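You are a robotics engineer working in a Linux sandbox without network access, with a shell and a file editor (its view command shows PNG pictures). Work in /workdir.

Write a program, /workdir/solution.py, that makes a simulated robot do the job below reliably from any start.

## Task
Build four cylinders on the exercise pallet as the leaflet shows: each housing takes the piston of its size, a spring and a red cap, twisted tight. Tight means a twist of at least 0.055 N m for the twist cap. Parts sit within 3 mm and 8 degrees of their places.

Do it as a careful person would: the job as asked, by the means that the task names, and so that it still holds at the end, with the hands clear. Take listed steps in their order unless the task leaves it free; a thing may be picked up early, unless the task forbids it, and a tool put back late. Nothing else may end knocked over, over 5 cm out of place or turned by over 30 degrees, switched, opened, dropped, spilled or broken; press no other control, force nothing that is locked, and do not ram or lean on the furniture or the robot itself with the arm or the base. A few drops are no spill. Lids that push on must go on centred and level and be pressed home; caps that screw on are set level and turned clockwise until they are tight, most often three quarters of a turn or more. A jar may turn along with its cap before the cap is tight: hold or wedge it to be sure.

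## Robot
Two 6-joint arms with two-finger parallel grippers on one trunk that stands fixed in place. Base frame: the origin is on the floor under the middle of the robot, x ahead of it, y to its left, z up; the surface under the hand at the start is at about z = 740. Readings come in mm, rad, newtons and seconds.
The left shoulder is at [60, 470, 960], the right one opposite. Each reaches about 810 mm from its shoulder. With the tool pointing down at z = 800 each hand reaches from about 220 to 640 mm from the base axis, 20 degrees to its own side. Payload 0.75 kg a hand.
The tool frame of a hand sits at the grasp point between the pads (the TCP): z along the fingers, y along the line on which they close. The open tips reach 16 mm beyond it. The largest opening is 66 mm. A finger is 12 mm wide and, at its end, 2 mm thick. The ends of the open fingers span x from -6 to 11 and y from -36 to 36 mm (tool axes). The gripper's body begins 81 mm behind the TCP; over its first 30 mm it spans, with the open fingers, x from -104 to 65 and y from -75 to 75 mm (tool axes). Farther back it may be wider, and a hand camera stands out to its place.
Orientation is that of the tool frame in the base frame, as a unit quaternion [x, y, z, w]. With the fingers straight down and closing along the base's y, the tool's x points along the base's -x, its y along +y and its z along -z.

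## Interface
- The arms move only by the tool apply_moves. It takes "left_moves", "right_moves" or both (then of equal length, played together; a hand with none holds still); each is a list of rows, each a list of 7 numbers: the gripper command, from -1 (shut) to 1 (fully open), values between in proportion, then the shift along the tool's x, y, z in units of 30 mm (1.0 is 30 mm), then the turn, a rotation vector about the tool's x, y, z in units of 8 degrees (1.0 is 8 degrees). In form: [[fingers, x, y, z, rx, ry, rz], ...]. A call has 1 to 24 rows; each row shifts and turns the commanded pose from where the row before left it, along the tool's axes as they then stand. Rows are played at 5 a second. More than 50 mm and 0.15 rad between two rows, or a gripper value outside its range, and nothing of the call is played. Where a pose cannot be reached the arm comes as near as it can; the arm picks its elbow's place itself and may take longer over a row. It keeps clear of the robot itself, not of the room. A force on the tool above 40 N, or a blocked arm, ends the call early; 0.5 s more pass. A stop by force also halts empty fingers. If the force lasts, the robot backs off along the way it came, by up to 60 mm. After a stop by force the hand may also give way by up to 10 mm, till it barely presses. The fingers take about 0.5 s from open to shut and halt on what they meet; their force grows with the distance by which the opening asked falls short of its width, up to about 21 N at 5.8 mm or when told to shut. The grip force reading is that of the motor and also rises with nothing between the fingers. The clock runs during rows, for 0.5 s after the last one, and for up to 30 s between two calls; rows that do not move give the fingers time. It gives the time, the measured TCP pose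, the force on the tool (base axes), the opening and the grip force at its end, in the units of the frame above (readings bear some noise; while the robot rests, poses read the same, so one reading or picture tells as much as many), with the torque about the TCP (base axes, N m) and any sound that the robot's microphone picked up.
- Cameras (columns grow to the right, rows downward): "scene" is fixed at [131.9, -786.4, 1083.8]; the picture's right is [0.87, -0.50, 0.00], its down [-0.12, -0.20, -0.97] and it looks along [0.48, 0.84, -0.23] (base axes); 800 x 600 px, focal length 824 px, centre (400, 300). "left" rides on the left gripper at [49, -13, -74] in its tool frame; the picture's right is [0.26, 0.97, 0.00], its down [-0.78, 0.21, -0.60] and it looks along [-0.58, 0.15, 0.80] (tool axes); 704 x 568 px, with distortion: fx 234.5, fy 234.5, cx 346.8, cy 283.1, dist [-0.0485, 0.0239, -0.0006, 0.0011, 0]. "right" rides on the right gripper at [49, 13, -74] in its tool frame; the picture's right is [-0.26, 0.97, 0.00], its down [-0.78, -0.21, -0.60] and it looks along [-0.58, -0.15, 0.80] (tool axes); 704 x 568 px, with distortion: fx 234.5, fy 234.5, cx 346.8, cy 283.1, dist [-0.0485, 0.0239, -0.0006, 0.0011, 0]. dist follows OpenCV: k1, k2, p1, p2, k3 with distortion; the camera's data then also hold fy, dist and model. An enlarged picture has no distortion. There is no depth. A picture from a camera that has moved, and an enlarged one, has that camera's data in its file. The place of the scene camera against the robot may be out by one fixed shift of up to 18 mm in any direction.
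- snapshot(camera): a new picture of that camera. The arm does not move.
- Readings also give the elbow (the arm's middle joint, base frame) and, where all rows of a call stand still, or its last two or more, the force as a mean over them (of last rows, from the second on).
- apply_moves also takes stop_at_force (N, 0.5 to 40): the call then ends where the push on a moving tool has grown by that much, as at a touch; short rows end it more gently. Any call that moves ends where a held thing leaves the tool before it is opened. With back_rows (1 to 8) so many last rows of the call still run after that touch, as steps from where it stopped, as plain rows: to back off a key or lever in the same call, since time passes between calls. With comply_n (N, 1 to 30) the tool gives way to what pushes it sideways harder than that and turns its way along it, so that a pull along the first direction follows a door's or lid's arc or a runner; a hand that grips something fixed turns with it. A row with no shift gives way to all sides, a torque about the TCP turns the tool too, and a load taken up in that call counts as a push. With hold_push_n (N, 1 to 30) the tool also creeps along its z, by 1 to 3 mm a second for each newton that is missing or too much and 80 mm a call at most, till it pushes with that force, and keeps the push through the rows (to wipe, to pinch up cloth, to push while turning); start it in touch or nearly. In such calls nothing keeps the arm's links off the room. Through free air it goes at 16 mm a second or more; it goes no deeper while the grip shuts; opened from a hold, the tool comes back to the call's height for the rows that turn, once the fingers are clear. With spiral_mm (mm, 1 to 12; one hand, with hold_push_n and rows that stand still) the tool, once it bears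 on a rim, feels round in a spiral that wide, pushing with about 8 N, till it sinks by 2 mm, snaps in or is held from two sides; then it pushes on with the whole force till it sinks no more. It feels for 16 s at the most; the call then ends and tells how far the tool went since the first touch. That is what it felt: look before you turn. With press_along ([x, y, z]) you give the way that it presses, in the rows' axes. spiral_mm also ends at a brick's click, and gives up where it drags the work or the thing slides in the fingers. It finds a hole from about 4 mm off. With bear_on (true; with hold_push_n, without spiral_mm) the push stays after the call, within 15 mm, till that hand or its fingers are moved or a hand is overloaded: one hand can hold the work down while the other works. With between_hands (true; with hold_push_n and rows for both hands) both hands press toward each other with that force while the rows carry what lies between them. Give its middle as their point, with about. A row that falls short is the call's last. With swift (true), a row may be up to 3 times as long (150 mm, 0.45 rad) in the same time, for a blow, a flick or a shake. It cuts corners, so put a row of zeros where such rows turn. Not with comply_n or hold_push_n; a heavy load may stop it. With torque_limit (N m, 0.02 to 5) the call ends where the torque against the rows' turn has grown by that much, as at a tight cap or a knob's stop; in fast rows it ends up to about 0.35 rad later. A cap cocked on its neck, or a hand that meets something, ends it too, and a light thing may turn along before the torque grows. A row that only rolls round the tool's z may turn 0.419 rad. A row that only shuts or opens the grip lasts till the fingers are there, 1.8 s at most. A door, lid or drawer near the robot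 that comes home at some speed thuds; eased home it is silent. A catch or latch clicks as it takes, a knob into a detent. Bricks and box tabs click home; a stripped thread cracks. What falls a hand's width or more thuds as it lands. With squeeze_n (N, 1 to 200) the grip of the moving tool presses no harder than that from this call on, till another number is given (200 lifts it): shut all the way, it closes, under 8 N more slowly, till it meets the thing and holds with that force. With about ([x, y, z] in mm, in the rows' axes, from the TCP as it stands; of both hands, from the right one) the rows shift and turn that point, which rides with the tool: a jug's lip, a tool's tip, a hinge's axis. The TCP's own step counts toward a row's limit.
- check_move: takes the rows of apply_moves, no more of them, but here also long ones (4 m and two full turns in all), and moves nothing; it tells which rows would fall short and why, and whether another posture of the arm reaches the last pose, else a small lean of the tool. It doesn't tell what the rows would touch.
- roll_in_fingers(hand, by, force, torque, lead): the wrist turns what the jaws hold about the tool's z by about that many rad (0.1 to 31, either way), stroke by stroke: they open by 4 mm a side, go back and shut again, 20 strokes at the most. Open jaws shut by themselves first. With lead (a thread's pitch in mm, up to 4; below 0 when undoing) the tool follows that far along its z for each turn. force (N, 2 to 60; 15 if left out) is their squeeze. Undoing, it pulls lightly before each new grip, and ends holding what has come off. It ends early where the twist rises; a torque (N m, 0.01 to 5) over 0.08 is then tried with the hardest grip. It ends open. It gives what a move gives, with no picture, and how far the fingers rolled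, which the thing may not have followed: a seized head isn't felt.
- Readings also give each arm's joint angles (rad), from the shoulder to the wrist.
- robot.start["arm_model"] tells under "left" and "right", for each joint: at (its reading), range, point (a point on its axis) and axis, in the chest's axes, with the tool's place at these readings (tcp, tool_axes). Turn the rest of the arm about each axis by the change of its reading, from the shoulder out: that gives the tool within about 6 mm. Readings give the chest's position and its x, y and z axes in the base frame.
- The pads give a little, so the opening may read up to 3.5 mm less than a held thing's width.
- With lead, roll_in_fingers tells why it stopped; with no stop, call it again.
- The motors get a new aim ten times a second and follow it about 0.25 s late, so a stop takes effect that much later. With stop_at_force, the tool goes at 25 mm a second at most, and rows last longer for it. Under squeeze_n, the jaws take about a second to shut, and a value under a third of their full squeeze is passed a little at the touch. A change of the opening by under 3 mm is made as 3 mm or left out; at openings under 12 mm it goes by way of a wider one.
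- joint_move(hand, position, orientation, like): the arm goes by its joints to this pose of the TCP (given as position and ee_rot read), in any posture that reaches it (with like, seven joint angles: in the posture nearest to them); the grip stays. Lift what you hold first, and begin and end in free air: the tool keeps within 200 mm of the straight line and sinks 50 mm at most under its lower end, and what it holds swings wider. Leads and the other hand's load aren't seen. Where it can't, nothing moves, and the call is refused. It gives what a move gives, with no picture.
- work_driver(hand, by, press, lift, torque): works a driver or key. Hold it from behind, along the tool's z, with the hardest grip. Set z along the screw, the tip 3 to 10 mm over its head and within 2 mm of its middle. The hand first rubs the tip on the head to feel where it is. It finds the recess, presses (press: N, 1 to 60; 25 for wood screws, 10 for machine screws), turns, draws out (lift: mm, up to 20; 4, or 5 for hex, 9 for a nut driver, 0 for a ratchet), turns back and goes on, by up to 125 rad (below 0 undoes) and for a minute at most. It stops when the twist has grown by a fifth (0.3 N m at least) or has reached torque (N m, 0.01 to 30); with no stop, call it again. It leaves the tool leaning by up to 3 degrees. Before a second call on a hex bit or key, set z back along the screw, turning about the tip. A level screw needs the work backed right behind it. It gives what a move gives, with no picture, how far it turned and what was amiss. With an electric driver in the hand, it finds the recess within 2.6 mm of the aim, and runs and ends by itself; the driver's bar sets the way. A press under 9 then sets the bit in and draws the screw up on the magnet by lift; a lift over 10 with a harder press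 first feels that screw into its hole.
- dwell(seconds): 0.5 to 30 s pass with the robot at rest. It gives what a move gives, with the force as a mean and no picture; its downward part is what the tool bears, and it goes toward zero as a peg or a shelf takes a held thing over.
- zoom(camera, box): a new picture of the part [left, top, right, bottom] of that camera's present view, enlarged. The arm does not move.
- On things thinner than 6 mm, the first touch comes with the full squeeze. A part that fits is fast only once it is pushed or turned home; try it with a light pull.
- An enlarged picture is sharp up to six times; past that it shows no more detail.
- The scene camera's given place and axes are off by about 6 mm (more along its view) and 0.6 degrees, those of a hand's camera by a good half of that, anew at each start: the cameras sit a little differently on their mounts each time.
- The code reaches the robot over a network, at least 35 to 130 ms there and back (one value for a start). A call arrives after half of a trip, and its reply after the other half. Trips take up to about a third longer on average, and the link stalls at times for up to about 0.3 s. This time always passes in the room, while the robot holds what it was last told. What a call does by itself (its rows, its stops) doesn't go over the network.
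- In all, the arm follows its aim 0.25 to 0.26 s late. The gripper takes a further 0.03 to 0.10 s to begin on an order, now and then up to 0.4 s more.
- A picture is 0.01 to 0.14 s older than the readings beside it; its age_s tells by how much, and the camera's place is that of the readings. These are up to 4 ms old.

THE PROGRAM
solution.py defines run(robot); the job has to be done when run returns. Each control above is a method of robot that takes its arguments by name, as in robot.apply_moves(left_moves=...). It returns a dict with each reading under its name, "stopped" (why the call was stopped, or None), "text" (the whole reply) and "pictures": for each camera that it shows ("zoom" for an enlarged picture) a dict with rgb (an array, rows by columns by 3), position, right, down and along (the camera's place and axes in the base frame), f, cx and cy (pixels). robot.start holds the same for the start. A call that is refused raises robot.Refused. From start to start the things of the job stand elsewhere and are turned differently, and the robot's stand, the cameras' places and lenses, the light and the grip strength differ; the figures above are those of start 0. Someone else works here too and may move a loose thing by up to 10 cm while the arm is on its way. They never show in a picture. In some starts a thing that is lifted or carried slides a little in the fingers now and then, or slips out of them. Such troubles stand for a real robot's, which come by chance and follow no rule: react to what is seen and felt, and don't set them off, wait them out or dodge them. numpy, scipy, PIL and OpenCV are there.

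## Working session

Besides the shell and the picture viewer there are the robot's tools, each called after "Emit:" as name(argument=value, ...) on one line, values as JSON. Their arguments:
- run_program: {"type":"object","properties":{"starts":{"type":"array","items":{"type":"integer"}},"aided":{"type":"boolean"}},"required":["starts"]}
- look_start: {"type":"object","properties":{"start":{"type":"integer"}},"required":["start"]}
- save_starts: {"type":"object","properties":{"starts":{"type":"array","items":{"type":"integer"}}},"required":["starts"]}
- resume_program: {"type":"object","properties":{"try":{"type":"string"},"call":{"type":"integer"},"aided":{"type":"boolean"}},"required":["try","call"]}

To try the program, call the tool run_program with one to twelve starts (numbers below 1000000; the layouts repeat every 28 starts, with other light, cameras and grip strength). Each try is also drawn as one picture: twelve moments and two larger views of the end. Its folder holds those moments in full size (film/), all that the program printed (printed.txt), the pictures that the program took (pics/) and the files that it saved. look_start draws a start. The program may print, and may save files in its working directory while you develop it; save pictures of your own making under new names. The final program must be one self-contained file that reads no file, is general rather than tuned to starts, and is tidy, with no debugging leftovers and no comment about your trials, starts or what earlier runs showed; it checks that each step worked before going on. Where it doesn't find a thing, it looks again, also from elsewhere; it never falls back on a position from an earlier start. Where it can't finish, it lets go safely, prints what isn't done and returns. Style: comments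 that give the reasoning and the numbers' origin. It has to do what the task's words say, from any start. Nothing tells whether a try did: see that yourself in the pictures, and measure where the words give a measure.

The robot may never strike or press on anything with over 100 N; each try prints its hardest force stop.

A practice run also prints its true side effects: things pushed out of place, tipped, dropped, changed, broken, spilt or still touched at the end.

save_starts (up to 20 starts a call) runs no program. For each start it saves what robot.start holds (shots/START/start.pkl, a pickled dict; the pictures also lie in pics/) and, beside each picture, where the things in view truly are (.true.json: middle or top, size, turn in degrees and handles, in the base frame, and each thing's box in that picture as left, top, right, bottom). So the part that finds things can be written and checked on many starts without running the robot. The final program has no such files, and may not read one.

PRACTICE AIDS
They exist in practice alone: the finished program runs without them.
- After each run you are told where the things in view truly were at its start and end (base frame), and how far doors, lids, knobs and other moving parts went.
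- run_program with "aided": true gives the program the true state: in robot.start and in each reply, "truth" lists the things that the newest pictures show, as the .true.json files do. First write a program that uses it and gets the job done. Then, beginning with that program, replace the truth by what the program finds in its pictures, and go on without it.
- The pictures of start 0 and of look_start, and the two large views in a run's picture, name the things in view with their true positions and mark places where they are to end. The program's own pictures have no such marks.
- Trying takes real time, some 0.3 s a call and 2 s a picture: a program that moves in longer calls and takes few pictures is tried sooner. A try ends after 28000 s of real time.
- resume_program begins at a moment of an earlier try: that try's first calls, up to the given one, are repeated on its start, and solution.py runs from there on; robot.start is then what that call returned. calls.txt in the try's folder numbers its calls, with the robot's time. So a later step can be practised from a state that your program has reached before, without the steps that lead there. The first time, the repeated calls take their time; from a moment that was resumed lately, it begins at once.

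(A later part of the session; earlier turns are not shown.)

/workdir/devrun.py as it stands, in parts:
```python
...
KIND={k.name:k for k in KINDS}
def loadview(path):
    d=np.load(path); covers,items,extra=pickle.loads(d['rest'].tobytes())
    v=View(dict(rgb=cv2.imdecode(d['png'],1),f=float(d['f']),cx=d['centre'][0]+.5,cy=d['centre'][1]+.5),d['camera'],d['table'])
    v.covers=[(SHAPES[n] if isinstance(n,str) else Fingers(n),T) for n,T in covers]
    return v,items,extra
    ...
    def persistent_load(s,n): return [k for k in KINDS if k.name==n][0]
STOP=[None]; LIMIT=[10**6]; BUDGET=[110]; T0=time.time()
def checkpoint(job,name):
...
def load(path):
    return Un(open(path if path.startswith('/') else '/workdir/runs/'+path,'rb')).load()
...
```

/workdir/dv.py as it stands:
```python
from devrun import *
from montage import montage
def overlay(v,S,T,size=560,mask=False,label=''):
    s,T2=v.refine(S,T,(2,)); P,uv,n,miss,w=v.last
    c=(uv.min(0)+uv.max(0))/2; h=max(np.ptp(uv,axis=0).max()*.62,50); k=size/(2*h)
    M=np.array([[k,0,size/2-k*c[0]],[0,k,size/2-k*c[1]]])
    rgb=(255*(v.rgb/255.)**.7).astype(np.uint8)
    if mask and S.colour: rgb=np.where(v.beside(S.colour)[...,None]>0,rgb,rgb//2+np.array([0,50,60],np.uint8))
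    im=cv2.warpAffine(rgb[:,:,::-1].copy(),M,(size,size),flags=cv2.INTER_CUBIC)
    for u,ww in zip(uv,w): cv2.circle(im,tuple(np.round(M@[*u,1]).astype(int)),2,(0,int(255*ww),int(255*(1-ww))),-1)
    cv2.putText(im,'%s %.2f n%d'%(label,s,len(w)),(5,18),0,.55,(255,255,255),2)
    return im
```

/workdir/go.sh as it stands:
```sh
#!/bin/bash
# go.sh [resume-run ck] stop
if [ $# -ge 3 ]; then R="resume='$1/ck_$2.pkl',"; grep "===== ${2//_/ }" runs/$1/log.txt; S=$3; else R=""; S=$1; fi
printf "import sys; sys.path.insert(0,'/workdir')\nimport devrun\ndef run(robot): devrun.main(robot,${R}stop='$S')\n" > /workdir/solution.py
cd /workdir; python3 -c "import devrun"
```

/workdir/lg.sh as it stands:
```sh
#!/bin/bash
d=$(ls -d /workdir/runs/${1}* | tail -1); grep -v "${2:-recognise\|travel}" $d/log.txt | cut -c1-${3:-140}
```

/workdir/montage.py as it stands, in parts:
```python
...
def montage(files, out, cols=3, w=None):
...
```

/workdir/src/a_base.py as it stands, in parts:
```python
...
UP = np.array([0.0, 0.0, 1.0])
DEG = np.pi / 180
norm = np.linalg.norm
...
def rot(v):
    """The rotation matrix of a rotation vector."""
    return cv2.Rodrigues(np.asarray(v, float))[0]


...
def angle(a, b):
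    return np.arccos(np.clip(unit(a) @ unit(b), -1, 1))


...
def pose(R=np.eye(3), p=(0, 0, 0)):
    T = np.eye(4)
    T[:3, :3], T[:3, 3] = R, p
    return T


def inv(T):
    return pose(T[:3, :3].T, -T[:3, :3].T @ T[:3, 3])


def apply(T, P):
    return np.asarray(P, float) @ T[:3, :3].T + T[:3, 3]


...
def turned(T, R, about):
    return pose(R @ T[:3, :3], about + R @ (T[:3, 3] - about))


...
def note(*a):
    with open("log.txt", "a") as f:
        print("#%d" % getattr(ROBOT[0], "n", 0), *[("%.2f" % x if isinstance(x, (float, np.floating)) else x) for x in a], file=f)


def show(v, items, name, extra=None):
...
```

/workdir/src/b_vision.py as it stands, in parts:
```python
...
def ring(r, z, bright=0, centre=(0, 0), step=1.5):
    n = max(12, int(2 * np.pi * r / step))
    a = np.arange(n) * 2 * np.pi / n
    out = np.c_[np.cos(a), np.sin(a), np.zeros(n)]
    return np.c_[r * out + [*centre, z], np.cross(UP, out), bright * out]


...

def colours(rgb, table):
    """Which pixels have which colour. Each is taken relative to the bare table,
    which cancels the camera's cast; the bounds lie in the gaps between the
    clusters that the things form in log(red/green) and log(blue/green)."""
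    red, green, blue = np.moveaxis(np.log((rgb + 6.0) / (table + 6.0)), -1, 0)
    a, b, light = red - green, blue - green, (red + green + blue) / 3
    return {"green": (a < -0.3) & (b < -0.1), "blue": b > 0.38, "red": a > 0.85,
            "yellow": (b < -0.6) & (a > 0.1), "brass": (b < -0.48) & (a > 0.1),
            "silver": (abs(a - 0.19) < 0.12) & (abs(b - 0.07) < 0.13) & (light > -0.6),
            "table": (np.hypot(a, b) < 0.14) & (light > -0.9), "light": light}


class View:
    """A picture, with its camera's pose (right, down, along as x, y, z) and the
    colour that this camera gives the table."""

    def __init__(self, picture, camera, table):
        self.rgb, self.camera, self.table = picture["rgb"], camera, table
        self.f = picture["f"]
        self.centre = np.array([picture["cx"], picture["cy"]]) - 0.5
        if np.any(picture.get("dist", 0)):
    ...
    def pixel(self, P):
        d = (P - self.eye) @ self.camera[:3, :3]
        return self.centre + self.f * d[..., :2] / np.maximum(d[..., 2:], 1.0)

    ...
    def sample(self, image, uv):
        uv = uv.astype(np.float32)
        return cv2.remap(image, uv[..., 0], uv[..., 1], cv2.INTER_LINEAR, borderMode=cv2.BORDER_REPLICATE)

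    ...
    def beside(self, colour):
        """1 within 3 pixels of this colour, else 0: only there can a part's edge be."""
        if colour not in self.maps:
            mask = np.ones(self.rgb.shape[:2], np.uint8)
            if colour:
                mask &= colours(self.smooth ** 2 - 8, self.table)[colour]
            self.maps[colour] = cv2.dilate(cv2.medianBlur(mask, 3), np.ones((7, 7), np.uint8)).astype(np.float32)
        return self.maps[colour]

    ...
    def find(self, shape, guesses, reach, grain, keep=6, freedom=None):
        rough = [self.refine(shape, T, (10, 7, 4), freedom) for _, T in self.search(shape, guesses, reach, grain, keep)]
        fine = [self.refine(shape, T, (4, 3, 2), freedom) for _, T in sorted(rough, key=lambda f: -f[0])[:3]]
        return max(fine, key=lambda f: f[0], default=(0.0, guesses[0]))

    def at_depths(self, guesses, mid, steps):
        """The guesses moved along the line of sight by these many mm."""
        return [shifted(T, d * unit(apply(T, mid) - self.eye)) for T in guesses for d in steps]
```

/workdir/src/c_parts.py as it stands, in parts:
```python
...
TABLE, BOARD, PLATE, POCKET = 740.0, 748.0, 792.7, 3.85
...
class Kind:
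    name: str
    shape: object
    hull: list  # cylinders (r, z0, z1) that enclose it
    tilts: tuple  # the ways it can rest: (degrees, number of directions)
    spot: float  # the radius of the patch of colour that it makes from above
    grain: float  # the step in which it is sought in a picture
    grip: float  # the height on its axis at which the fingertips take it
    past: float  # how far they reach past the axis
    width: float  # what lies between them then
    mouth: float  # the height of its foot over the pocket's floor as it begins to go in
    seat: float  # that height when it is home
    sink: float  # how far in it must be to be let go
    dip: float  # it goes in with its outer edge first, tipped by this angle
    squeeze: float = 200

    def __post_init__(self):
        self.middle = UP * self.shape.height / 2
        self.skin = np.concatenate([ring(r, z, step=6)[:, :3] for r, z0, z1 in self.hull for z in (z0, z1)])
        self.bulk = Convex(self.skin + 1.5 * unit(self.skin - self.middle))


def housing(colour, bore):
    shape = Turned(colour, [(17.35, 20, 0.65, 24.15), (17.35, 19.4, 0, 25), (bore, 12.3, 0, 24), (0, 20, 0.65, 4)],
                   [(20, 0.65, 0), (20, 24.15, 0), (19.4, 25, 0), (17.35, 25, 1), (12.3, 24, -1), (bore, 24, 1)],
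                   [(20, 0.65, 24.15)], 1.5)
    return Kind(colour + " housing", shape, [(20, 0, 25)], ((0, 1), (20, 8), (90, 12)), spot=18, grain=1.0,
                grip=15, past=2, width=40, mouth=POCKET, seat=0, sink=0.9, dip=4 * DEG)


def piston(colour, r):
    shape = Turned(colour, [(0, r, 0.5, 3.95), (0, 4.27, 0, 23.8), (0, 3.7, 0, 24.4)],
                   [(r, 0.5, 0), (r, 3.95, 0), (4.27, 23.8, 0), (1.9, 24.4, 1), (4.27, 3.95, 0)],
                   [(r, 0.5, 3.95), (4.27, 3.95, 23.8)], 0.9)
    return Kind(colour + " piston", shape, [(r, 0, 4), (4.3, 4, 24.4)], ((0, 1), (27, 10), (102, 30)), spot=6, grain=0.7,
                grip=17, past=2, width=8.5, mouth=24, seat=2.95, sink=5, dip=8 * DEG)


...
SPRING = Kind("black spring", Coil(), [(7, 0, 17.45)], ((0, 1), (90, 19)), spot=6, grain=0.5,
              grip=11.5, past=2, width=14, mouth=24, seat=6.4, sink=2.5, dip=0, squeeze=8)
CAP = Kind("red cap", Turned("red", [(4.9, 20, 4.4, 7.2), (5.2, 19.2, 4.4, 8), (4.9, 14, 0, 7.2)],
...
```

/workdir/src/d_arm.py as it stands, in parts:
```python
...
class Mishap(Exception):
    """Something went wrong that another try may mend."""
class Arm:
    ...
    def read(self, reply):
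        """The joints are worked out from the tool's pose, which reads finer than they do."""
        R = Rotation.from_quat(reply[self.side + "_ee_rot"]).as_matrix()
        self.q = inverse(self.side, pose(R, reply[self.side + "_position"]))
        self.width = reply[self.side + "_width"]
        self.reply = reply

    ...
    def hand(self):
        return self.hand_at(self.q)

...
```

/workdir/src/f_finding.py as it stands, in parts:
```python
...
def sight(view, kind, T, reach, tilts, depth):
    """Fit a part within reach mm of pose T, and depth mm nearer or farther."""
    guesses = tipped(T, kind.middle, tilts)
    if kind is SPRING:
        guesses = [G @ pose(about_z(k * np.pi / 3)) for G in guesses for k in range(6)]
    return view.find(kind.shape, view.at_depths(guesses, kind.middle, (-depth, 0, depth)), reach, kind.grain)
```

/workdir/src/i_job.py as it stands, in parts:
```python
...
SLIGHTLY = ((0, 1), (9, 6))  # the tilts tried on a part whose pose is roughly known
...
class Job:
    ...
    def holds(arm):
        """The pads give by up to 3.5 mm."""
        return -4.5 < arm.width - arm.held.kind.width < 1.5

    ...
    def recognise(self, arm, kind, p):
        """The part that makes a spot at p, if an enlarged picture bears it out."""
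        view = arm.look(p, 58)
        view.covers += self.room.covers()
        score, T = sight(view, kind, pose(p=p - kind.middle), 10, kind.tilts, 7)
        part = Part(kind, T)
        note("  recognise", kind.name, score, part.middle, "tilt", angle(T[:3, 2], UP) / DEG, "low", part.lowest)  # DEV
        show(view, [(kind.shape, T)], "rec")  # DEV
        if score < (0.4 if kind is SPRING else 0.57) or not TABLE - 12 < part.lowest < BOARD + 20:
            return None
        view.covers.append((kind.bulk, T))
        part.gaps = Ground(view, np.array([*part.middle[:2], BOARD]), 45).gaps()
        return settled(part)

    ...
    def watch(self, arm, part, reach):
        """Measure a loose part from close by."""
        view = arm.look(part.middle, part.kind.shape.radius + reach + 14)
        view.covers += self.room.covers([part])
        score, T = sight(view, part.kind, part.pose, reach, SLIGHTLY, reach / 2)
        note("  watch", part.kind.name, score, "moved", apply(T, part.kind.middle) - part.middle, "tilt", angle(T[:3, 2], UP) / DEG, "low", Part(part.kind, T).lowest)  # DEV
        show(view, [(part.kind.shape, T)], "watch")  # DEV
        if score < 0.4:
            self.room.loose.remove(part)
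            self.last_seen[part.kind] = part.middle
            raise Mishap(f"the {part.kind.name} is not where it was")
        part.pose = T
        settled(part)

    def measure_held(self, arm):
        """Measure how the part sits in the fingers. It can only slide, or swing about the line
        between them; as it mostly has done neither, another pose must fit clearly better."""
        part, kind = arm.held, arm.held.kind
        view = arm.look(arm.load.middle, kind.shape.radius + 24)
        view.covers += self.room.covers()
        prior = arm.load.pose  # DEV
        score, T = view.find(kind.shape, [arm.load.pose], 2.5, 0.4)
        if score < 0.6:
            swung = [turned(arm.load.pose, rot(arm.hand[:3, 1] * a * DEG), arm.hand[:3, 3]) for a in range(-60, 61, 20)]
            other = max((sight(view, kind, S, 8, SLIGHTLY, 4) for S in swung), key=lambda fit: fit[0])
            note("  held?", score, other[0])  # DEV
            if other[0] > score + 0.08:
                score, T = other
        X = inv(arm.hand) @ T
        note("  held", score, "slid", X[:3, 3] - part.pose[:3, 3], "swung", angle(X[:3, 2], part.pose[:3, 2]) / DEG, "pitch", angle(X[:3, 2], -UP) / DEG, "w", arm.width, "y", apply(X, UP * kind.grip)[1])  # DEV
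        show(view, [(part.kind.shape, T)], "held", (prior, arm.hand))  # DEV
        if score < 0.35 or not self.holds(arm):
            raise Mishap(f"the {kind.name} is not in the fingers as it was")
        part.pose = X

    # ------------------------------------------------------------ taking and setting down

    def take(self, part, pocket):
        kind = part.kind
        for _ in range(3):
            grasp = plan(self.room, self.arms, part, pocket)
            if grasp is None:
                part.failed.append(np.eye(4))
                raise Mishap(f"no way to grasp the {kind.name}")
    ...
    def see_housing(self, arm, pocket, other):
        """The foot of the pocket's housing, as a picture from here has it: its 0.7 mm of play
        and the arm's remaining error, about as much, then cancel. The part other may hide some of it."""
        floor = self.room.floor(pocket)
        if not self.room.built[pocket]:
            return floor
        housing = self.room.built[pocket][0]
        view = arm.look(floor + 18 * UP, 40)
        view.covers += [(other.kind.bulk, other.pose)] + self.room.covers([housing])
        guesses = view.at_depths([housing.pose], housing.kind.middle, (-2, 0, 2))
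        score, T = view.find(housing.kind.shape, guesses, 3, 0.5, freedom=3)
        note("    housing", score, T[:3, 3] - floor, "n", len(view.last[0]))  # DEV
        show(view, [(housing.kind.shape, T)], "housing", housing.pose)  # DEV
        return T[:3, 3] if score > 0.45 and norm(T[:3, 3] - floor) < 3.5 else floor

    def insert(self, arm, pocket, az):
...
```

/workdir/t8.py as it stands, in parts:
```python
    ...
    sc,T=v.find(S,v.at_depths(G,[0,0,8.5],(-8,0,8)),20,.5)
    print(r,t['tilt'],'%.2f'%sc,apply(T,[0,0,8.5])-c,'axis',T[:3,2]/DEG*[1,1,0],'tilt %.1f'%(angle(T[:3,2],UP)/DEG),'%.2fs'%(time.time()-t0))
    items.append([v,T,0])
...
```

View /workdir/v/m.png

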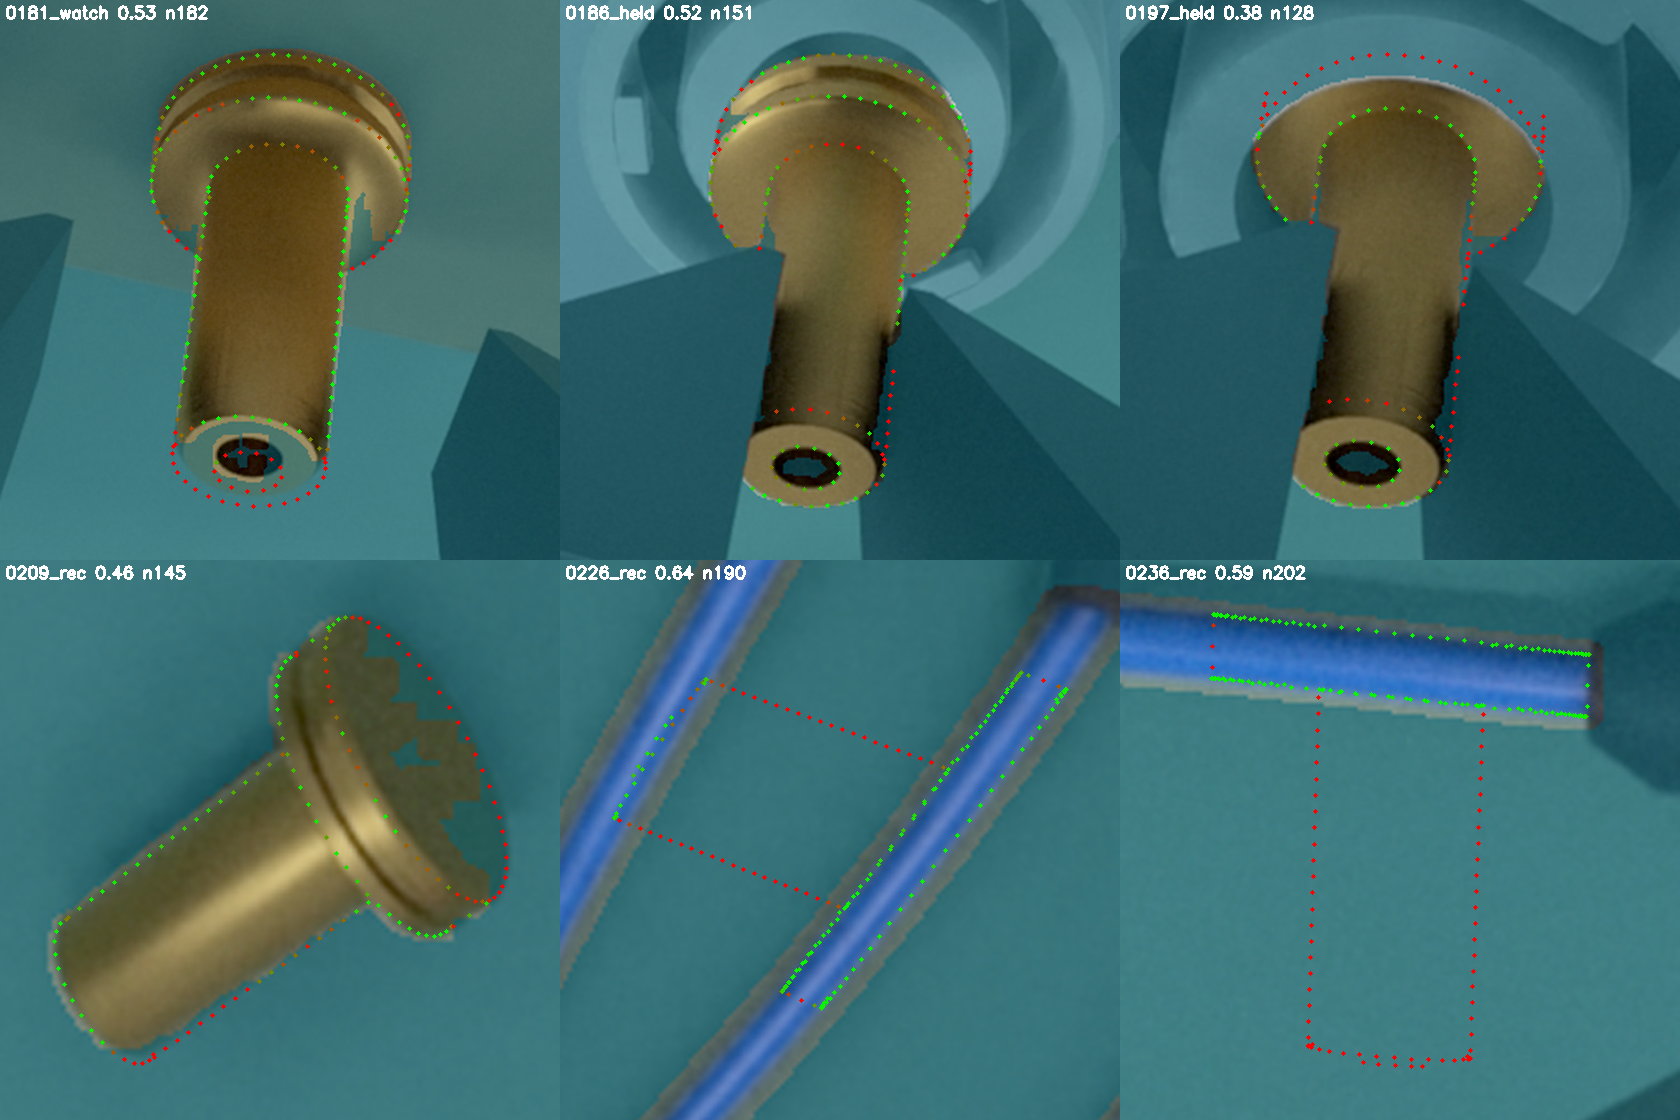

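```bash
cd /workdir; python3 - <<'E'
p='src/b_vision.py'; s=open(p).read()
a=s.index('def colours'); b=s.index('class View')
s=s[:a]+'''def colours(rgb, table, s=1.0):
    """Which pixels have which colour. Each is taken relative to the bare table,
    which cancels the camera's cast; the bounds lie in the gaps between the
    clusters that the things form in log(red/green) and log(blue/green).
    A strictness s below 1 lets in highlights and reflections too."""
    red, green, blue = np.moveaxis(np.log((rgb + 6.0) / (table + 6.0)), -1, 0)
    a, b, light = (red - green) / s, (blue - green) / s, (red + green + blue) / 3
    return {"green": (a < -0.3) & (b < -0.1), "blue": b > 0.38, "red": a > 0.85,
            "yellow": (b < -0.6) & (a > 0.1), "brass": (b < -0.48) & (a > 0.1),
            "silver": (abs(a - 0.19 / s) < 0.12 / s ** 2) & (abs(b - 0.07 / s) < 0.13 / s ** 2) & (light > -0.6 / s),
            "table": (np.hypot(a, b) < 0.14) & (light > -0.9), "light": light}


'''+s[b:]
s=s.replace("colours(self.smooth ** 2 - 8, self.table)[colour]","colours(self.smooth ** 2 - 8, self.table, 0.45)[colour]")
open(p,'w').write(s)
p='src/c_parts.py'; s=open(p).read()
s=s.replace("(4.27, 23.8, 0), (1.9, 24.4, 1)","(4.27, 23.8, 0), (3.7, 24.4, 0), (1.9, 24.4, 1)")
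open(p,'w').write(s)
p='src/f_finding.py'; s=open(p).read()
s+='''

def tinted(view, kind, T):
    """The share of the part's body, at pose T, that has its colour in the picture."""
    if kind is SPRING:
        return 1.0
    P = apply(T, np.concatenate([ring(0.8 * r, z, step=r / 3)[:, :3] for r, z0, z1 in kind.hull for z in np.arange(z0 + 1, z1, 3)]))
    return colours(view.sample(view.rgb, view.pixel(P)[None]), view.table, 0.7)[kind.shape.colour].mean()
'''
open(p,'w').write(s)
E
python3 - <<'E'
from dv import *
ims=[]
for f in sorted(glob.glob('runs/041_start17/x*.npz')):
    if 'scan' in f or 'housing' in f: continue
    v,items,ex=loadview(f); k=KIND[items[0][0]]; S,T=k.shape,items[0][1]
    if 'held' in f:
        T0=ex[0]; 
        if '0200' in f: T0=T
        s,T=v.find(S,[T0],2.5,.4); X=inv(ex[1])@T; print(f[-14:],'%.2f'%s,X[:3,3],angle(X[:3,2],-UP)/DEG,apply(X,UP*k.grip))
    else:
        T0=T
        s,T=sight(v,k,pose(p=apply(T,k.middle)-k.middle),10,k.tilts,7) if 'rec' in f else sight(v,k,T,5,SLIGHTLY,2.5)
        print(f[-14:],k.name,'%.2f tint %.2f'%(s,tinted(v,k,T)),apply(T,k.middle),'tilt %.1f'%(angle(T[:3,2],UP)/DEG))
    if f[-14:-10] in ('0186','0197') or '0181' in f or '0209' in f: ims.append(overlay(v,S,T,mask=True,label=f[-14:]))
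montage(ims,'v/m.png',4,450)
E
```

```text
/x0175_rec.npz brass piston 0.76 tint 1.00 [473.1 319.1 764.1] tilt 1.0
0178_watch.npz brass piston 0.72 tint 1.00 [474.  319.7 761.2] tilt 0.3
0181_watch.npz brass piston 0.68 tint 1.00 [474.3 319.8 760.4] tilt 1.1
x0186_held.npz 0.67 [ 7.  -0.3 13.6] 23.632831087427952 [ 0.1 -0.3 -2. ]
x0197_held.npz 0.43 [ 4.2  0.5 17.7] 21.780802717861153 [-2.1  0.4  1.9]
x0200_held.npz 0.67 [ 6.9 -0.3 13.7] 23.835752802865183 [ 0.1 -0.3 -1.9]
/x0209_rec.npz brass piston 0.76 tint 1.00 [347.6  77.7 747.2] tilt 100.8
/x0226_rec.npz blue piston 0.63 tint 0.23 [521.9 588.1 762.6] tilt 121.2
/x0230_rec.npz black spring 0.56 tint 1.00 [ 476.6 -114.2  756.2] tilt 0.3
/x0233_rec.npz red cap 0.80 tint 1.00 [ 606.4 -213.3  762.1] tilt 0.8
/x0234_rec.npz red cap 0.82 tint 1.00 [ 605.4 -143.5  761.8] tilt 0.4
/x0235_rec.npz red cap 0.84 tint 1.00 [604.4 -73.7 761.5] tilt 0.0
/x0236_rec.npz blue piston 0.55 tint 0.12 [ 753.6 -220.5  761.3] tilt 45.7
/x0239_rec.npz blue piston 0.55 tint 0.12 [ 544.4 -424.1  741.6] tilt 120.2
/x0240_rec.npz black spring 0.73 tint 1.00 [ 441.6 -295.8  744.5] tilt 90.3
/x0243_rec.npz red cap 0.83 tint 1.00 [ 607.  -282.2  761.3] tilt 3.2
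/x0244_rec.npz black spring 0.80 tint 1.00 [ 677.5 -271.9  744.8] tilt 90.4
/x0248_rec.npz black spring 0.19 tint 1.00 [500.2 619.9 705.1] tilt 87.7
/x0249_rec.npz black spring 0.35 tint 1.00 [486.2 545.9 737.9] tilt 22.1
/x0250_rec.npz black spring 0.24 tint 1.00 [529.  598.1 587.9] tilt 87.4
/x0253_rec.npz blue piston 0.54 tint 0.33 [586.3 590.1 753.7] tilt 98.0
/x0254_rec.npz blue piston 0.45 tint 0.12 [629.3 584.  743.6] tilt 98.2
/x0258_rec.npz blue piston 0.54 tint 0.33 [ 569.7 -417.5  750. ] tilt 98.3
/x0259_rec.npz black spring 0.27 tint 1.00 [ 542.6 -398.1  613. ] tilt 24.4
/x0260_rec.npz black spring 0.20 tint 1.00 [ 496.1 -366.5  725.5] tilt 92.6
/x0261_rec.npz black spring 0.32 tint 1.00 [ 543.2 -442.5  606.9] tilt 21.1
/x0264_rec.npz blue piston 0.55 tint 0.32 [ 597.8 -414.1  756. ] tilt 93.3
/x0265_rec.npz blue piston 0.44 tint 0.12 [ 639.3 -405.2  747.3] tilt 93.4
```

View /workdir/v/m.png

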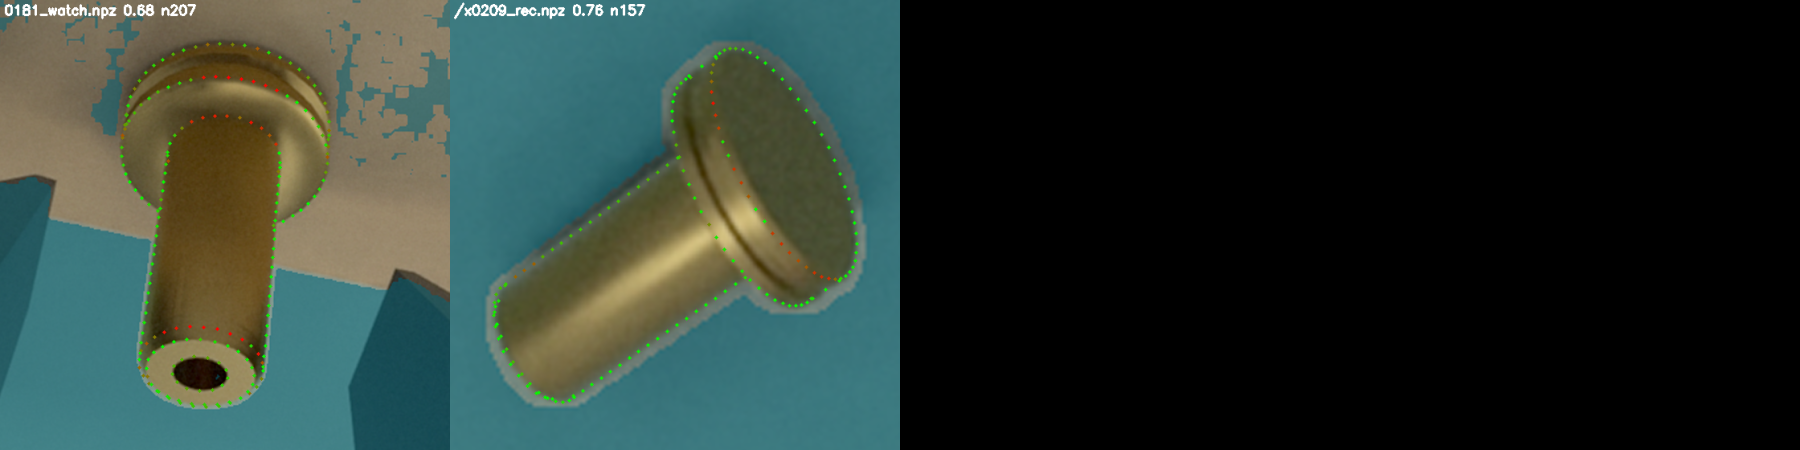

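```bash
cd /workdir; python3 - <<'E'
p='src/i_job.py'; s=open(p).read()
a=s.index('        score, T = view.find(kind.shape, [arm.load.pose], 2.5, 0.4)'); b=s.index('    # ------------------------------------------------------------ taking and')
s=s[:a]+'''        score, T = view.find(kind.shape, [arm.load.pose], 2.5, 0.4)
        if score < kind.clear:
            for a in range(-60, 61, 20):
                other, S = sight(view, kind, turned(arm.load.pose, rot(arm.hand[:3, 1] * a * DEG), arm.hand[:3, 3]), 8, SLIGHTLY, 4)
                X = inv(arm.hand) @ S
                if other > max(score + 0.05, kind.clear) and abs(apply(X, kind.middle)[1]) < 1.5:
                    score, T = other, S
        X = inv(arm.hand) @ T
        note("  held", score, "slid", X[:3, 3] - part.pose[:3, 3], "swung", angle(X[:3, 2], part.pose[:3, 2]) / DEG, "pitch", angle(X[:3, 2], -UP) / DEG, "w", arm.width, "y", apply(X, UP * kind.grip)[1])  # DEV
        show(view, [(part.kind.shape, T)], "held", (prior, arm.hand))  # DEV
        if score < kind.clear / 2 or not self.holds(arm):
            raise Mishap(f"the {kind.name} is not in the fingers as it was")
        if score > kind.clear - 0.05:
            part.pose = X

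'''+s[b:]
s=s.replace("if score < (0.4 if kind is SPRING else 0.57) or not TABLE","if score < kind.clear or tinted(view, kind, T) < 0.6 or not TABLE")
s=s.replace('''"low", part.lowest)  # DEV
        show(view, [(kind.shape, T)], "rec")''','''"low", part.lowest, "tint", tinted(view, kind, T))  # DEV
        show(view, [(kind.shape, T)], "rec")''')
s=s.replace("        if score < 0.4:\n            self.room.loose.remove","        if score < part.kind.clear - 0.1:\n            self.room.loose.remove")
s=s.replace('''        return T[:3, 3] if score > 0.45 and norm(T[:3, 3] - floor) < 3.5 else floor
''','''        housing.pose = T if score > 0.45 and norm(T[:3, 3] - floor) < 3.5 else pose(p=floor)
        return housing.pose[:3, 3]
''').replace("guesses = view.at_depths([housing.pose], housing.kind.middle","guesses = view.at_depths([pose(p=floor)], housing.kind.middle")
open(p,'w').write(s)
p='src/c_parts.py'; s=open(p).read()
s=s.replace("    squeeze: float = 200\n","    squeeze: float = 200\n    clear: float = 0.55  # true fits find a larger share of its edges than this, false ones a smaller\n").replace("squeeze=8)","squeeze=8, clear=0.42)")
open(p,'w').write(s)
E
sed -i 's/BUDGET=\[110\]/BUDGET=[75]/' devrun.py; ./go.sh 040_start17 1_far_left 3
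```

```text
#172 ===== 1 far left t 215 real 237
```

Emit:
resume_program(try="040_start17", call=172)

```text
start 17: the program ran to its end; ended at 741 s after 398 calls; force stops 0; side effects: none; picture: runs/042_start17/film.png
truly, at the start (base frame, mm): narrow housing middle [634.0, 345.0, 760.0], turned -45.0 degrees; narrow piston middle [482.0, 318.0, 760.0], turned -82.0 degrees; piston spring middle [481.0, -115.0, 756.0], turned 17.0 degrees; wide housing middle [664.0, 236.0, 760.0], turned -171.0 degrees; wide piston middle [525.0, 482.0, 760.0], turned -93.0 degrees; piston spring middle [680.0, -275.0, 747.0], turned -90.0 degrees; wide housing middle [637.0, 436.0, 760.0], turned -42.0 degrees; wide piston middle [593.0, 280.0, 760.0], turned -134.0 degrees; piston spring middle [497.0, -209.0, 756.0], turned 129.0 degrees; wide housing middle [453.0, 386.0, 758.0], turned 128.0 degrees; wide piston middle [475.0, 466.0, 760.0], turned 62.0 degrees; piston spring middle [445.0, -297.0, 747.0], turned 91.0 degrees; twist cap middle [610.0, -76.0, 762.0], turned -90.0 degrees; twist cap middle [610.0, -145.0, 762.0], turned -65.0 degrees; twist cap middle [610.0, -215.0, 762.0], turned -40.0 degrees; twist cap middle [610.0, -285.0, 762.0], turned -15.0 degrees
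truly, at the end (base frame, mm): narrow housing middle [576.0, 118.0, 801.0], turned -63.0 degrees; narrow piston middle [576.0, 119.0, 804.0], turned 67.0 degrees; piston spring middle [577.0, 119.0, 804.0], turned 10.0 degrees; wide housing middle [576.0, 50.0, 801.0], turned 179.0 degrees; wide piston middle [466.0, 51.0, 804.0], turned 12.0 degrees; piston spring middle [465.0, 50.0, 804.0], turned 137.0 degrees; wide housing middle [466.0, 50.0, 801.0], turned -75.0 degrees; wide piston middle [576.0, 51.0, 804.0], turned 125.0 degrees; wide housing middle [465.0, 118.0, 801.0], turned -91.0 degrees; wide piston middle [466.0, 117.0, 804.0], turned 170.0 degrees; piston spring middle [466.0, 118.0, 804.0], turned -71.0 degrees; twist cap middle [610.0, -76.0, 762.0], turned -90.0 degrees; twist cap middle [610.0, -145.0, 762.0], turned -65.0 degrees; twist cap middle [610.0, -215.0, 762.0], turned -40.0 degrees; twist cap middle [610.0, -285.0, 762.0], turned -15.0 degrees; exercise pallet middle [521.0, 84.0, 772.0], turned -90.0 degrees
stop
calls 570 real 603
```

```bash
cd /workdir; ./lg.sh 042 "travel\|recognise"
```

```text
#172 ===== 1 far left t 215 real 0
#175  grasp left cost 0.25 lean 25.00 pitch 25.00 way [ 0.6 -0.  -1. ] open 24.50
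#178   watch brass piston 0.70 moved [ 1.7 -0.  -2.7] tilt 0.35 low 749.51
#180     home [-0.  -0.6 -0.4]
#181   watch brass piston 0.68 moved [-0.1  0.2 -1.1] tilt 1.16 low 748.29
#182   shut miss [-0.2 -0.7  0.7] w 7.10
#186   held 0.68 slid [-0.1 -0.4  0.2] swung 1.12 pitch 23.69 w 7.10 y -0.34
#187     housing 0.69 [-0.3 -0.3  0.7] n 307
#189     home [-0.2 -0.2  0.8]
#189     lower [-3.  -0.6 27.5] push 0.00
#190     lower [-3.3  0.7 25.4] push -0.07
#191     lower [-3.4  0.6 24. ] push 0.46
#192     lower [-0.6  0.6 20.5] push -1.00
#193     lower [-0.4  0.9 18.6] push -0.86
#194     lower [-0.4  0.9 18.2] push 0.37
#195     lower [-0.4  1.  16. ] push -0.68
#196   held 0.50 slid [-2.9  0.9  4.2] swung 2.08 pitch 21.63 w 7.10 y 0.42
#196   down [ 3.5  1.9 12.6] sunk 11.39 tilt [ 6.6 -0.5]
#199   held 0.67 slid [ 2.9 -0.8 -4.1] swung 2.18 pitch 23.80 w 7.10 y -0.33
#200     housing 0.64 [-0.   0.6  0.8] n 222
#202     home [-4.2  0.2 -0.8]
#203     home [-1.6  0.2  0.7]
#204     home [-0.   0.5  1. ]
#204     lower [-2.8  0.1 27.7] push 0.00
#205     lower [-2.5  0.1 25.4] push -0.27
#206     lower [-2.8  0.4 23.9] push 0.14
#207     lower [-1.9 -0.  21.5] push -0.26
#208     lower [ 1.   0.1 19.4] push -0.31
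#209     lower [ 0.9 -0.  17.3] push -0.45
#210   held 0.42 slid [-3.2  0.9  4.6] swung 2.62 pitch 21.18 w 7.10 y 0.49
#210   down [ 0.9 -0.  17.3] sunk 6.73 tilt [ 9.  -0.3]
#213     housing 0.71 [-0.2 -0.2  1.6] n 388
#214  seated? brass piston 0.57 [-1.   0.7 -1.1] tilt 0.00 n 112
#214 ===== 1 far right t 273 real 73
#217  grasp left cost 1.40 lean 35.00 pitch 35.00 way [ 0.6 -0.  -1. ] open 24.50
#219   watch blue piston 0.79 moved [-0.8 -0.6 -1.5] tilt 0.60 low 747.61
#221     home [-1.6 -0.   0. ]
#222   watch blue piston 0.71 moved [-0.1  0.7 -0.2] tilt 0.71 low 747.44
#223   shut miss [-1.4 -0.2  0.2] w 7.30
#227   held 0.68 slid [-0.6 -0.2 -0.1] swung 0.93 pitch 34.29 w 7.30 y -0.06
#228     housing 0.70 [ 0.2 -0.6  0.2] n 297
#230     home [ 0.2 -0.6  0.1]
#230     lower [-2.6 -1.  27. ] push 0.00
#231     lower [-2.8 -1.1 26.3] push 1.23
#232     lower [-3.2 -1.1 23.9] push 0.82
#233     lower [-1.4  0.1 21.1] push 0.03
#234     lower [ 0.3  0.2 19. ] push -0.09
#235     lower [-0.   0.2 17.3] push 0.17
#236   held 0.70 slid [-0.1  0.  -0.1] swung 0.47 pitch 33.84 w 7.30 y -0.08
#236   down [-0.   0.3 17.4] sunk 6.64 tilt [ 7.6 -0.9]
#239     housing 0.74 [ 0.  -0.3  0.6] n 400
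#240  seated? blue piston 0.55 [ 0.1  0.4 -0.1] tilt 0.00 n 123
#240 ===== 1 near left t 306 real 104
#243  grasp left cost 0.26 lean 20.00 pitch 20.00 way [ 0.6  0.2 -1. ] open 24.50
#246   watch blue piston 0.76 moved [-0.7  0.2 -1. ] tilt 0.15 low 748.34
#248     home [ 0.1  0.3 -1.2]
#249   watch blue piston 0.75 moved [-0.   0.3 -0.5] tilt 0.14 low 747.85
#250   shut miss [ 0.1  0.  -0.8] w 7.10
#254   held 0.69 slid [ 0.3 -0.2 -0.6] swung 0.60 pitch 19.70 w 7.10 y -0.18
#255     housing 0.60 [ 0.4 -0.8  0.3] n 255
#257     home [-1.3  0.6 -0.7]
#257     lower [-4.1  0.2 26.2] push 0.00
#258     lower [-3.5  0.3 24. ] push -0.20
#259     lower [-2.   0.3 22.9] push 0.68
#260     lower [-1.2  0.4 19.5] push -0.68
#261     lower [ 0.6  0.3 18.2] push -0.01
#262     lower [ 0.9  0.4 17.2] push 0.18
#263   held 0.66 slid [-0.   0.   0.2] swung 0.18 pitch 19.87 w 7.10 y -0.15
#263   down [ 0.9  0.5 17. ] sunk 6.96 tilt [ 8.4 -0.5]
#266     housing 0.75 [ 0.9 -1.6  0.5] n 398
#267  seated? blue piston 0.58 [-0.2 -0.1  0. ] tilt 0.00 n 149
#267 ===== 1 near right t 346 real 150
#271  grasp left cost 0.24 lean 20.00 pitch 20.00 way [ 0.6  0.2 -1. ] open 24.50
#274   watch blue piston 0.77 moved [-0.1  0.4 -1.4] tilt 0.07 low 748.91
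#276     home [ 1.8 -0.2 -0.1]
#277   watch blue piston 0.76 moved [-0.5 -0.  -0.7] tilt 0.33 low 748.16
#278   shut miss [ 2.4 -0.1  0.6] w 7.30
#282   held 0.71 slid [ 0.5 -0.  -0.2] swung 1.02 pitch 19.21 w 7.30 y -0.16
#283     housing 0.62 [ 1.1 -1.8  0.2] n 277
#285     home [-0.9  0.   0.3]
#285     lower [-3.7 -0.4 27.3] push 0.00
#286     lower [-3.5 -0.1 26.2] push 0.97
#287     lower [-3.1  0.4 24. ] push 0.78
#288     lower [-1.   0.4 21.8] push 0.57
#289     lower [ 0.1  0.5 19.5] push 0.20
#290     lower [ 0.2  0.6 19. ] push 1.78
#291     lower [ 2.4  0.7 17.6] push 0.66
#292     lower [ 3.   0.6 16.7] push 0.76
#293   held 0.43 slid [-0.1  0.   0.2] swung 0.17 pitch 19.08 w 7.30 y -0.12
#293   down [ 3.   0.6 16.7] sunk 7.29 tilt [ 8.3 -0.5]
#296   held 0.69 slid [-0.  0.  0.] swung 0.14 pitch 19.08 w 7.30 y -0.16
#297     housing 0.51 [ 0.5 -0.8 -0.1] n 182
#299     home [ 0.6  0.7 -0.7]
#299     lower [-2.2  0.3 26.3] push 0.00
#300     lower [-1.1  0.9 24.4] push 0.12
#301     lower [-0.5  0.9 22.8] push 0.58
#302     lower [-0.1  0.9 19.8] push -0.47
#303     lower [ 0.3  0.7 18.9] push 0.61
#304     lower [ 0.8  1.  16.7] push 0.27
#305   held 0.68 slid [ 0.  -0.1  0. ] swung 0.19 pitch 19.13 w 7.30 y -0.16
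#305   down [ 0.8  0.9 16.6] sunk 7.36 tilt [ 8.  -0.1]
#308     housing 0.71 [ 1.  -0.9  0.2] n 398
#309  seated? blue piston 0.59 [0.3 0.3 0.2] tilt 0.00 n 151
#309 ===== 2 far left t 397 real 204
#317  grasp left cost 3.02 lean 40.00 pitch 40.00 way [ 0.3 -0.2 -1. ] open 30
#320   watch black spring 0.76 moved [1.8 0.9 0.2] tilt 0.27 low 746.97
#322     home [1.2 0.  0.3]
#323   watch black spring 0.69 moved [-0.1 -0.2  0.2] tilt 0.53 low 747.15
#324   shut miss [ 0.9 -0.7  0.1] w 13.70
#327   held 0.71 slid [-1.4  0.1 -0.5] swung 0.82 pitch 39.35 w 13.70 y 0.05
#328     housing 0.74 [-0.2  0.   0.7] n 372
#330     home [ 0.7 -0.8 -0.2]
#330     lower [ 0.2 -1.  28.8] push 0.00
#331     lower [ 0.4 -1.  26.6] push -0.20
#332     lower [ 0.6  0.2 25.2] push 0.37
#333     lower [ 0.9  0.2 24.3] push 1.50
#334     lower [ 1.8  0.3 23.4] push 0.88
#335     lower [ 2.5  0.4 23.2] push 2.68
#336   held 0.64 slid [-0.  0.  0.] swung 0.04 pitch 39.32 w 13.70 y 0.06
#336   down [ 2.5  0.4 23.1] sunk 0.85 tilt [-0.2  0.3]
#339   held 0.70 slid [-0. -0. -0.] swung 0.03 pitch 39.34 w 13.70 y 0.05
#340     housing 0.75 [-0.1  0.1  0.9] n 365
#342     home [ 0.2  0.  -1.4]
#343     home [ 0.6 -1.2 -0.7]
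#344     home [-0.1 -0.4 -0. ]
#344     lower [-0.6 -0.6 29. ] push 0.00
#345     lower [-0.5  0.3 26.8] push -0.13
#346     lower [-0.1  0.4 26. ] push 1.07
#347     lower [ 1.3  0.4 25.9] push 2.91
#348   held 0.68 slid [ 0. -0.  0.] swung 0.09 pitch 39.43 w 13.70 y 0.05
#348   down [ 1.3  0.4 25.9] sunk -1.86 tilt [-0.   0.2]
#351   held 0.70 slid [-0.  0.  0.] swung 0.07 pitch 39.37 w 13.70 y 0.07
#352     housing 0.74 [ 0.  -0.1  0.5] n 360
#354     home [-0.6  0.  -0.1]
#354     lower [-1.1 -0.2 28.9] push 0.00
#355     lower [-0.8 -0.7 27.4] push 0.45
#356     lower [ 0.4 -0.5 26.4] push 1.49
#357     lower [ 0.5 -0.3 26.5] push 1.89
#358     lower [ 2.6  0.2 26.4] push 2.05
#359   held 0.69 slid [ 0. -0. -0.] swung 0.02 pitch 39.38 w 13.70 y 0.04
#359   down [ 2.5  0.2 26.4] sunk -2.42 tilt [-0.3 -0.3]
#362   held 0.70 slid [-0.  0.  0.] swung 0.03 pitch 39.40 w 13.70 y 0.06
#363     housing 0.73 [0.4 0.2 0.9] n 376
#365     home [-0.8 -1.3 -0.1]
#366     home [ 0.5 -0.3  1.2]
#366     lower [ 0.  -0.5 30.2] push 0.00
#367     lower [ 0.3 -0.3 27.5] push -0.71
#368     lower [ 0.3 -0.4 25.5] push -0.63
#369     lower [ 0.6 -0.5 23.4] push -0.80
#370     lower [ 0.7  0.3 22. ] push -0.21
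#371     lower [ 1.1  0.4 19.4] push -0.76
#372   held 0.61 slid [ 0.4 -0.  -0.6] swung 0.25 pitch 39.58 w 13.70 y 0.01
#372   down [ 0.5  0.7 19.6] sunk 4.40 tilt [-0.1  0. ]
#375     housing 0.74 [0.3 0.4 0.8] n 385
#376  seated? black spring 0.36 [-0.2 -0.3  0.6] tilt 0.00 n 105
#376 ===== 2 far right t 472 real 285
#385  grasp right cost 4.13 lean 40.00 pitch 40.00 way [ 0.4  0.5 -1. ] open 30
#387   watch black spring 0.73 moved [ 1.   1.  -0.9] tilt 0.33 low 748.19
#389     home [ 0.8 -0.3  0.2]
#390   watch black spring 0.69 moved [ 0.1  0.3 -0. ] tilt 0.44 low 748.15
#391   shut miss [ 0.8 -0.2  0.2] w 13.40
#394   held 0.69 slid [-0.1  0.  -0.1] swung 0.46 pitch 40.02 w 13.40 y 0.02
#395     housing 0.69 [ 0.3 -1.4  0. ] n 391
#397     home [-0.4  0.  -0.4]
#397     lower [-0.9 -0.2 28.6] push 0.00
#398     lower [-0.5 -0.2 26.8] push 0.20
#399     lower [ 1.9  0.1 26.9] push 2.35
#400   held 0.63 slid [ 0.1  0.  -0.1] swung 0.08 pitch 39.99 w 13.40 y 0.06
#400   down [ 1.8  0.1 27. ] sunk -2.98 tilt [-0.4  0.2]
#403   held 0.70 slid [-0.1 -0.   0. ] swung 0.14 pitch 39.93 w 13.40 y 0.03
#404     housing 0.68 [ 0.4 -1.5  0.2] n 364
#406     home [ 0.9 -0.1 -0.3]
#407     home [ 0.9  0.6 -0.2]
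#408     home [-0.5 -1.   0.3]
#409     home [ 0.3  0.2 -0.4]
#409     lower [-0.2  0.  28.6] push 0.00
#410     lower [ 0.4  0.1 27.5] push 0.90
#411     lower [ 0.1  0.3 25.1] push 0.49
#412     lower [ 0.1  0.3 22.6] push -0.05
#413     lower [ 1.3  0.2 22.1] push 1.48
#414   held 0.57 slid [ 0.  0. -0.] swung 0.05 pitch 39.94 w 13.40 y 0.06
#414   down [ 1.3  0.2 22.1] sunk 1.90 tilt [0.3 0.2]
#417   held 0.70 slid [-0.  -0.   0.1] swung 0.06 pitch 39.97 w 13.40 y 0.03
#418     housing 0.67 [ 0.4 -1.5  0.3] n 343
#420     home [0.9 0.3 1.1]
#421     home [0.  0.1 0. ]
#421     lower [-0.5 -0.1 29. ] push 0.00
#422     lower [-0.9  0.1 27.1] push 0.06
#423     lower [-0.7  0.1 26.6] push 1.56
#424     lower [ 2.1  0.  26.8] push 2.11
#425   held 0.64 slid [ 0.  0. -0.] swung 0.02 pitch 39.96 w 13.40 y 0.04
#425   down [ 2.1  0.1 26.8] sunk -2.83 tilt [-0.2  0. ]
#428   held 0.71 slid [-0.  -0.   0.1] swung 0.03 pitch 39.98 w 13.40 y 0.02
#429     housing 0.69 [ 0.4 -1.1  0.2] n 362
#431     home [-0.   0.   0.7]
#431     lower [-0.5 -0.2 29.7] push 0.00
#432     lower [ 0.5 -0.  27.6] push -0.10
#433     lower [ 0.2  0.2 25.7] push -0.01
#434     lower [ 0.8  0.2 26. ] push 2.32
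#435     lower [ 0.3  0.4 22.4] push -1.02
#436     lower [ 0.7  1.  21.1] push -0.31
#437     lower [ 0.8  0.9 20.4] push 0.56
#438     lower [ 0.8  1.  20.3] push 1.46
#439     lower [ 1.9  1.1 18. ] push -0.52
#440   held 0.51 slid [-0.3  0.   0.4] swung 0.38 pitch 39.60 w 13.40 y 0.01
#440   down [ 2.3  1.1 17.9] sunk 6.13 tilt [-0.2  0. ]
#443     housing 0.68 [-0.1 -0.8  0.2] n 393
#444  seated? black spring 0.32 [-0.3  0.9  0.4] tilt 0.00 n 121
#444 ===== 2 near left t 549 real 363
#449  grasp right cost 21.41 lean 25.59 pitch 65.00 way [ 0.5  0.4 -1. ] open 30
#451   watch black spring 0.66 moved [0.2 0.6 2.3] tilt 90.73 low 739.65
#453     home [ 1.4 -0.2  0.5]
#454   watch black spring 0.57 moved [ 0.2 -0.2  0.6] tilt 90.23 low 740.40
#455   shut miss [ 1.1  0.7 -0.1] w 13.60
#459   held 0.56 slid [ 0.1 -0.   1. ] swung 0.60 pitch 65.32 w 13.60 y -0.09
#464   set down 0.48 tilt 10.48
#469  grasp left cost 0.36 lean 20.00 pitch 20.00 way [ 0.5 -0.4 -1. ] open 30
#472   watch black spring 0.62 moved [-1.7 -0.8 -0.8] tilt 0.38 low 738.79
#474     home [-0.5  0.5  0.5]
#475   watch black spring 0.62 moved [-0.2  0.7 -0.5] tilt 0.08 low 738.32
#476   shut miss [0.4 0.  1. ] w 13.60
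#480   held 0.54 slid [0.1 0.2 0.2] swung 0.29 pitch 19.82 w 13.60 y 0.12
#481     housing 0.67 [ 1.4 -1.4  0.3] n 263
#483     home [-0.6  0.2  0.4]
#483     lower [-1.1  0.  29.4] push 0.00
#484     lower [-0.3  0.1 27.9] push 0.47
#485     lower [ 0.2  0.3 25.5] push 0.07
#486     lower [ 0.7  0.8 24. ] push 0.57
#487     lower [ 0.6  1.  20.9] push -0.51
#488     lower [ 1.2  1.4 20.2] push 0.14
#489     lower [ 1.1  1.4 18.7] push -0.34
#490   held 0.37 slid [ 1.9 -0.5 -2.1] swung 2.44 pitch 22.24 w 13.60 y -0.29
#490   down [-1.4  1.  20.1] sunk 3.94 tilt [2.6 0.1]
#493     housing 0.73 [ 1.3 -1.3  0.4] n 400
#494  seated? black spring 0.29 [1.4 0.2 1.6] tilt 0.00 n 227
#494 ===== 2 near right t 629 real 457
#512  grasp right cost 21.13 lean 19.53 pitch 110.00 way [ 0.5  0.4 -1. ] open 30
#515   watch black spring 0.72 moved [-1.3 -0.8  1.1] tilt 90.51 low 738.58
#517     home [1.1 0.7 1.3]
#518     home [ 1.1 -0.9  0.4]
#519   watch black spring 0.51 moved [-0.1 -0.   0.6] tilt 90.11 low 739.23
#520   shut miss [ 1.4 -0.5 -0.2] w 13.40
#524   held 0.60 slid [ 0.4  0.2 -0.4] swung 1.32 pitch 72.06 w 13.60 y 0.12
#530   set down 0.27 tilt 17.81
#535  grasp right cost 0.17 lean 25.00 pitch 25.00 way [ 0.1  0.6 -1. ] open 30
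#537   watch black spring 0.71 moved [ 0.4  0.4 -0.1] tilt 0.31 low 739.35
#539     home [-1.1  0.3 -1. ]
#540   watch black spring 0.65 moved [ 0.2 -0.1  0.5] tilt 0.15 low 739.83
#541   shut miss [-0.9 -0.7 -1.4] w 13.70
#544   held 0.66 slid [-0.2  0.1 -0.2] swung 0.19 pitch 25.64 w 13.70 y 0.11
#545     housing 0.65 [ 1.3 -0.7  0.5] n 335
#547     home [-1.1 -0.4  1.3]
#548     home [-0.3  0.6 -0.7]
#548     lower [-0.8  0.4 28.3] push 0.00
#549     lower [-0.2  0.2 26.4] push 0.10
#550     lower [ 1.1  0.2 26.5] push 2.22
#551   held 0.51 slid [ 0.  -0.  -0.1] swung 0.18 pitch 25.50 w 13.70 y 0.08
#551   down [ 1.1  0.2 26.6] sunk -2.56 tilt [-0.4  0.2]
#554   held 0.63 slid [-0.  0.  0.] swung 0.17 pitch 25.63 w 13.70 y 0.11
#555     housing 0.65 [ 1.4 -0.5  0.5] n 318
#557     home [-0.1 -1.2 -0.3]
#558     home [ 0.6 -3.2  0.1]
#559     home [-0.4 -1.2  0. ]
#560     home [ 0.8  0.2 -0.6]
#560     lower [ 0.3  0.  28.4] push 0.00
#561     lower [ 0.4  0.1 28.4] push 2.00
#562     lower [ 0.6  0.1 26.4] push 0.30
#563     lower [ 0.6  0.2 24.6] push 0.49
#564     lower [ 0.7 -0.1 23.8] push 1.69
#565     lower [ 2.1  0.1 22.1] push 0.29
#566     lower [ 2.3  0.3 20.7] push 0.90
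#567     lower [ 2.2  0.2 18.1] push -0.52
#568   held 0.40 slid [ 1.3  0.2 -1.8] swung 1.79 pitch 27.40 w 13.70 y 0.34
#568   down [ 0.3  0.3 19.1] sunk 4.87 tilt [2.2 0.3]
#570 snapshot 14 rows 0 time 15.17
#570 apply_moves 269 rows 1533 time 433.76
#570 zoom 115 rows 0 time 109.57
#570 cpu 47.31
```

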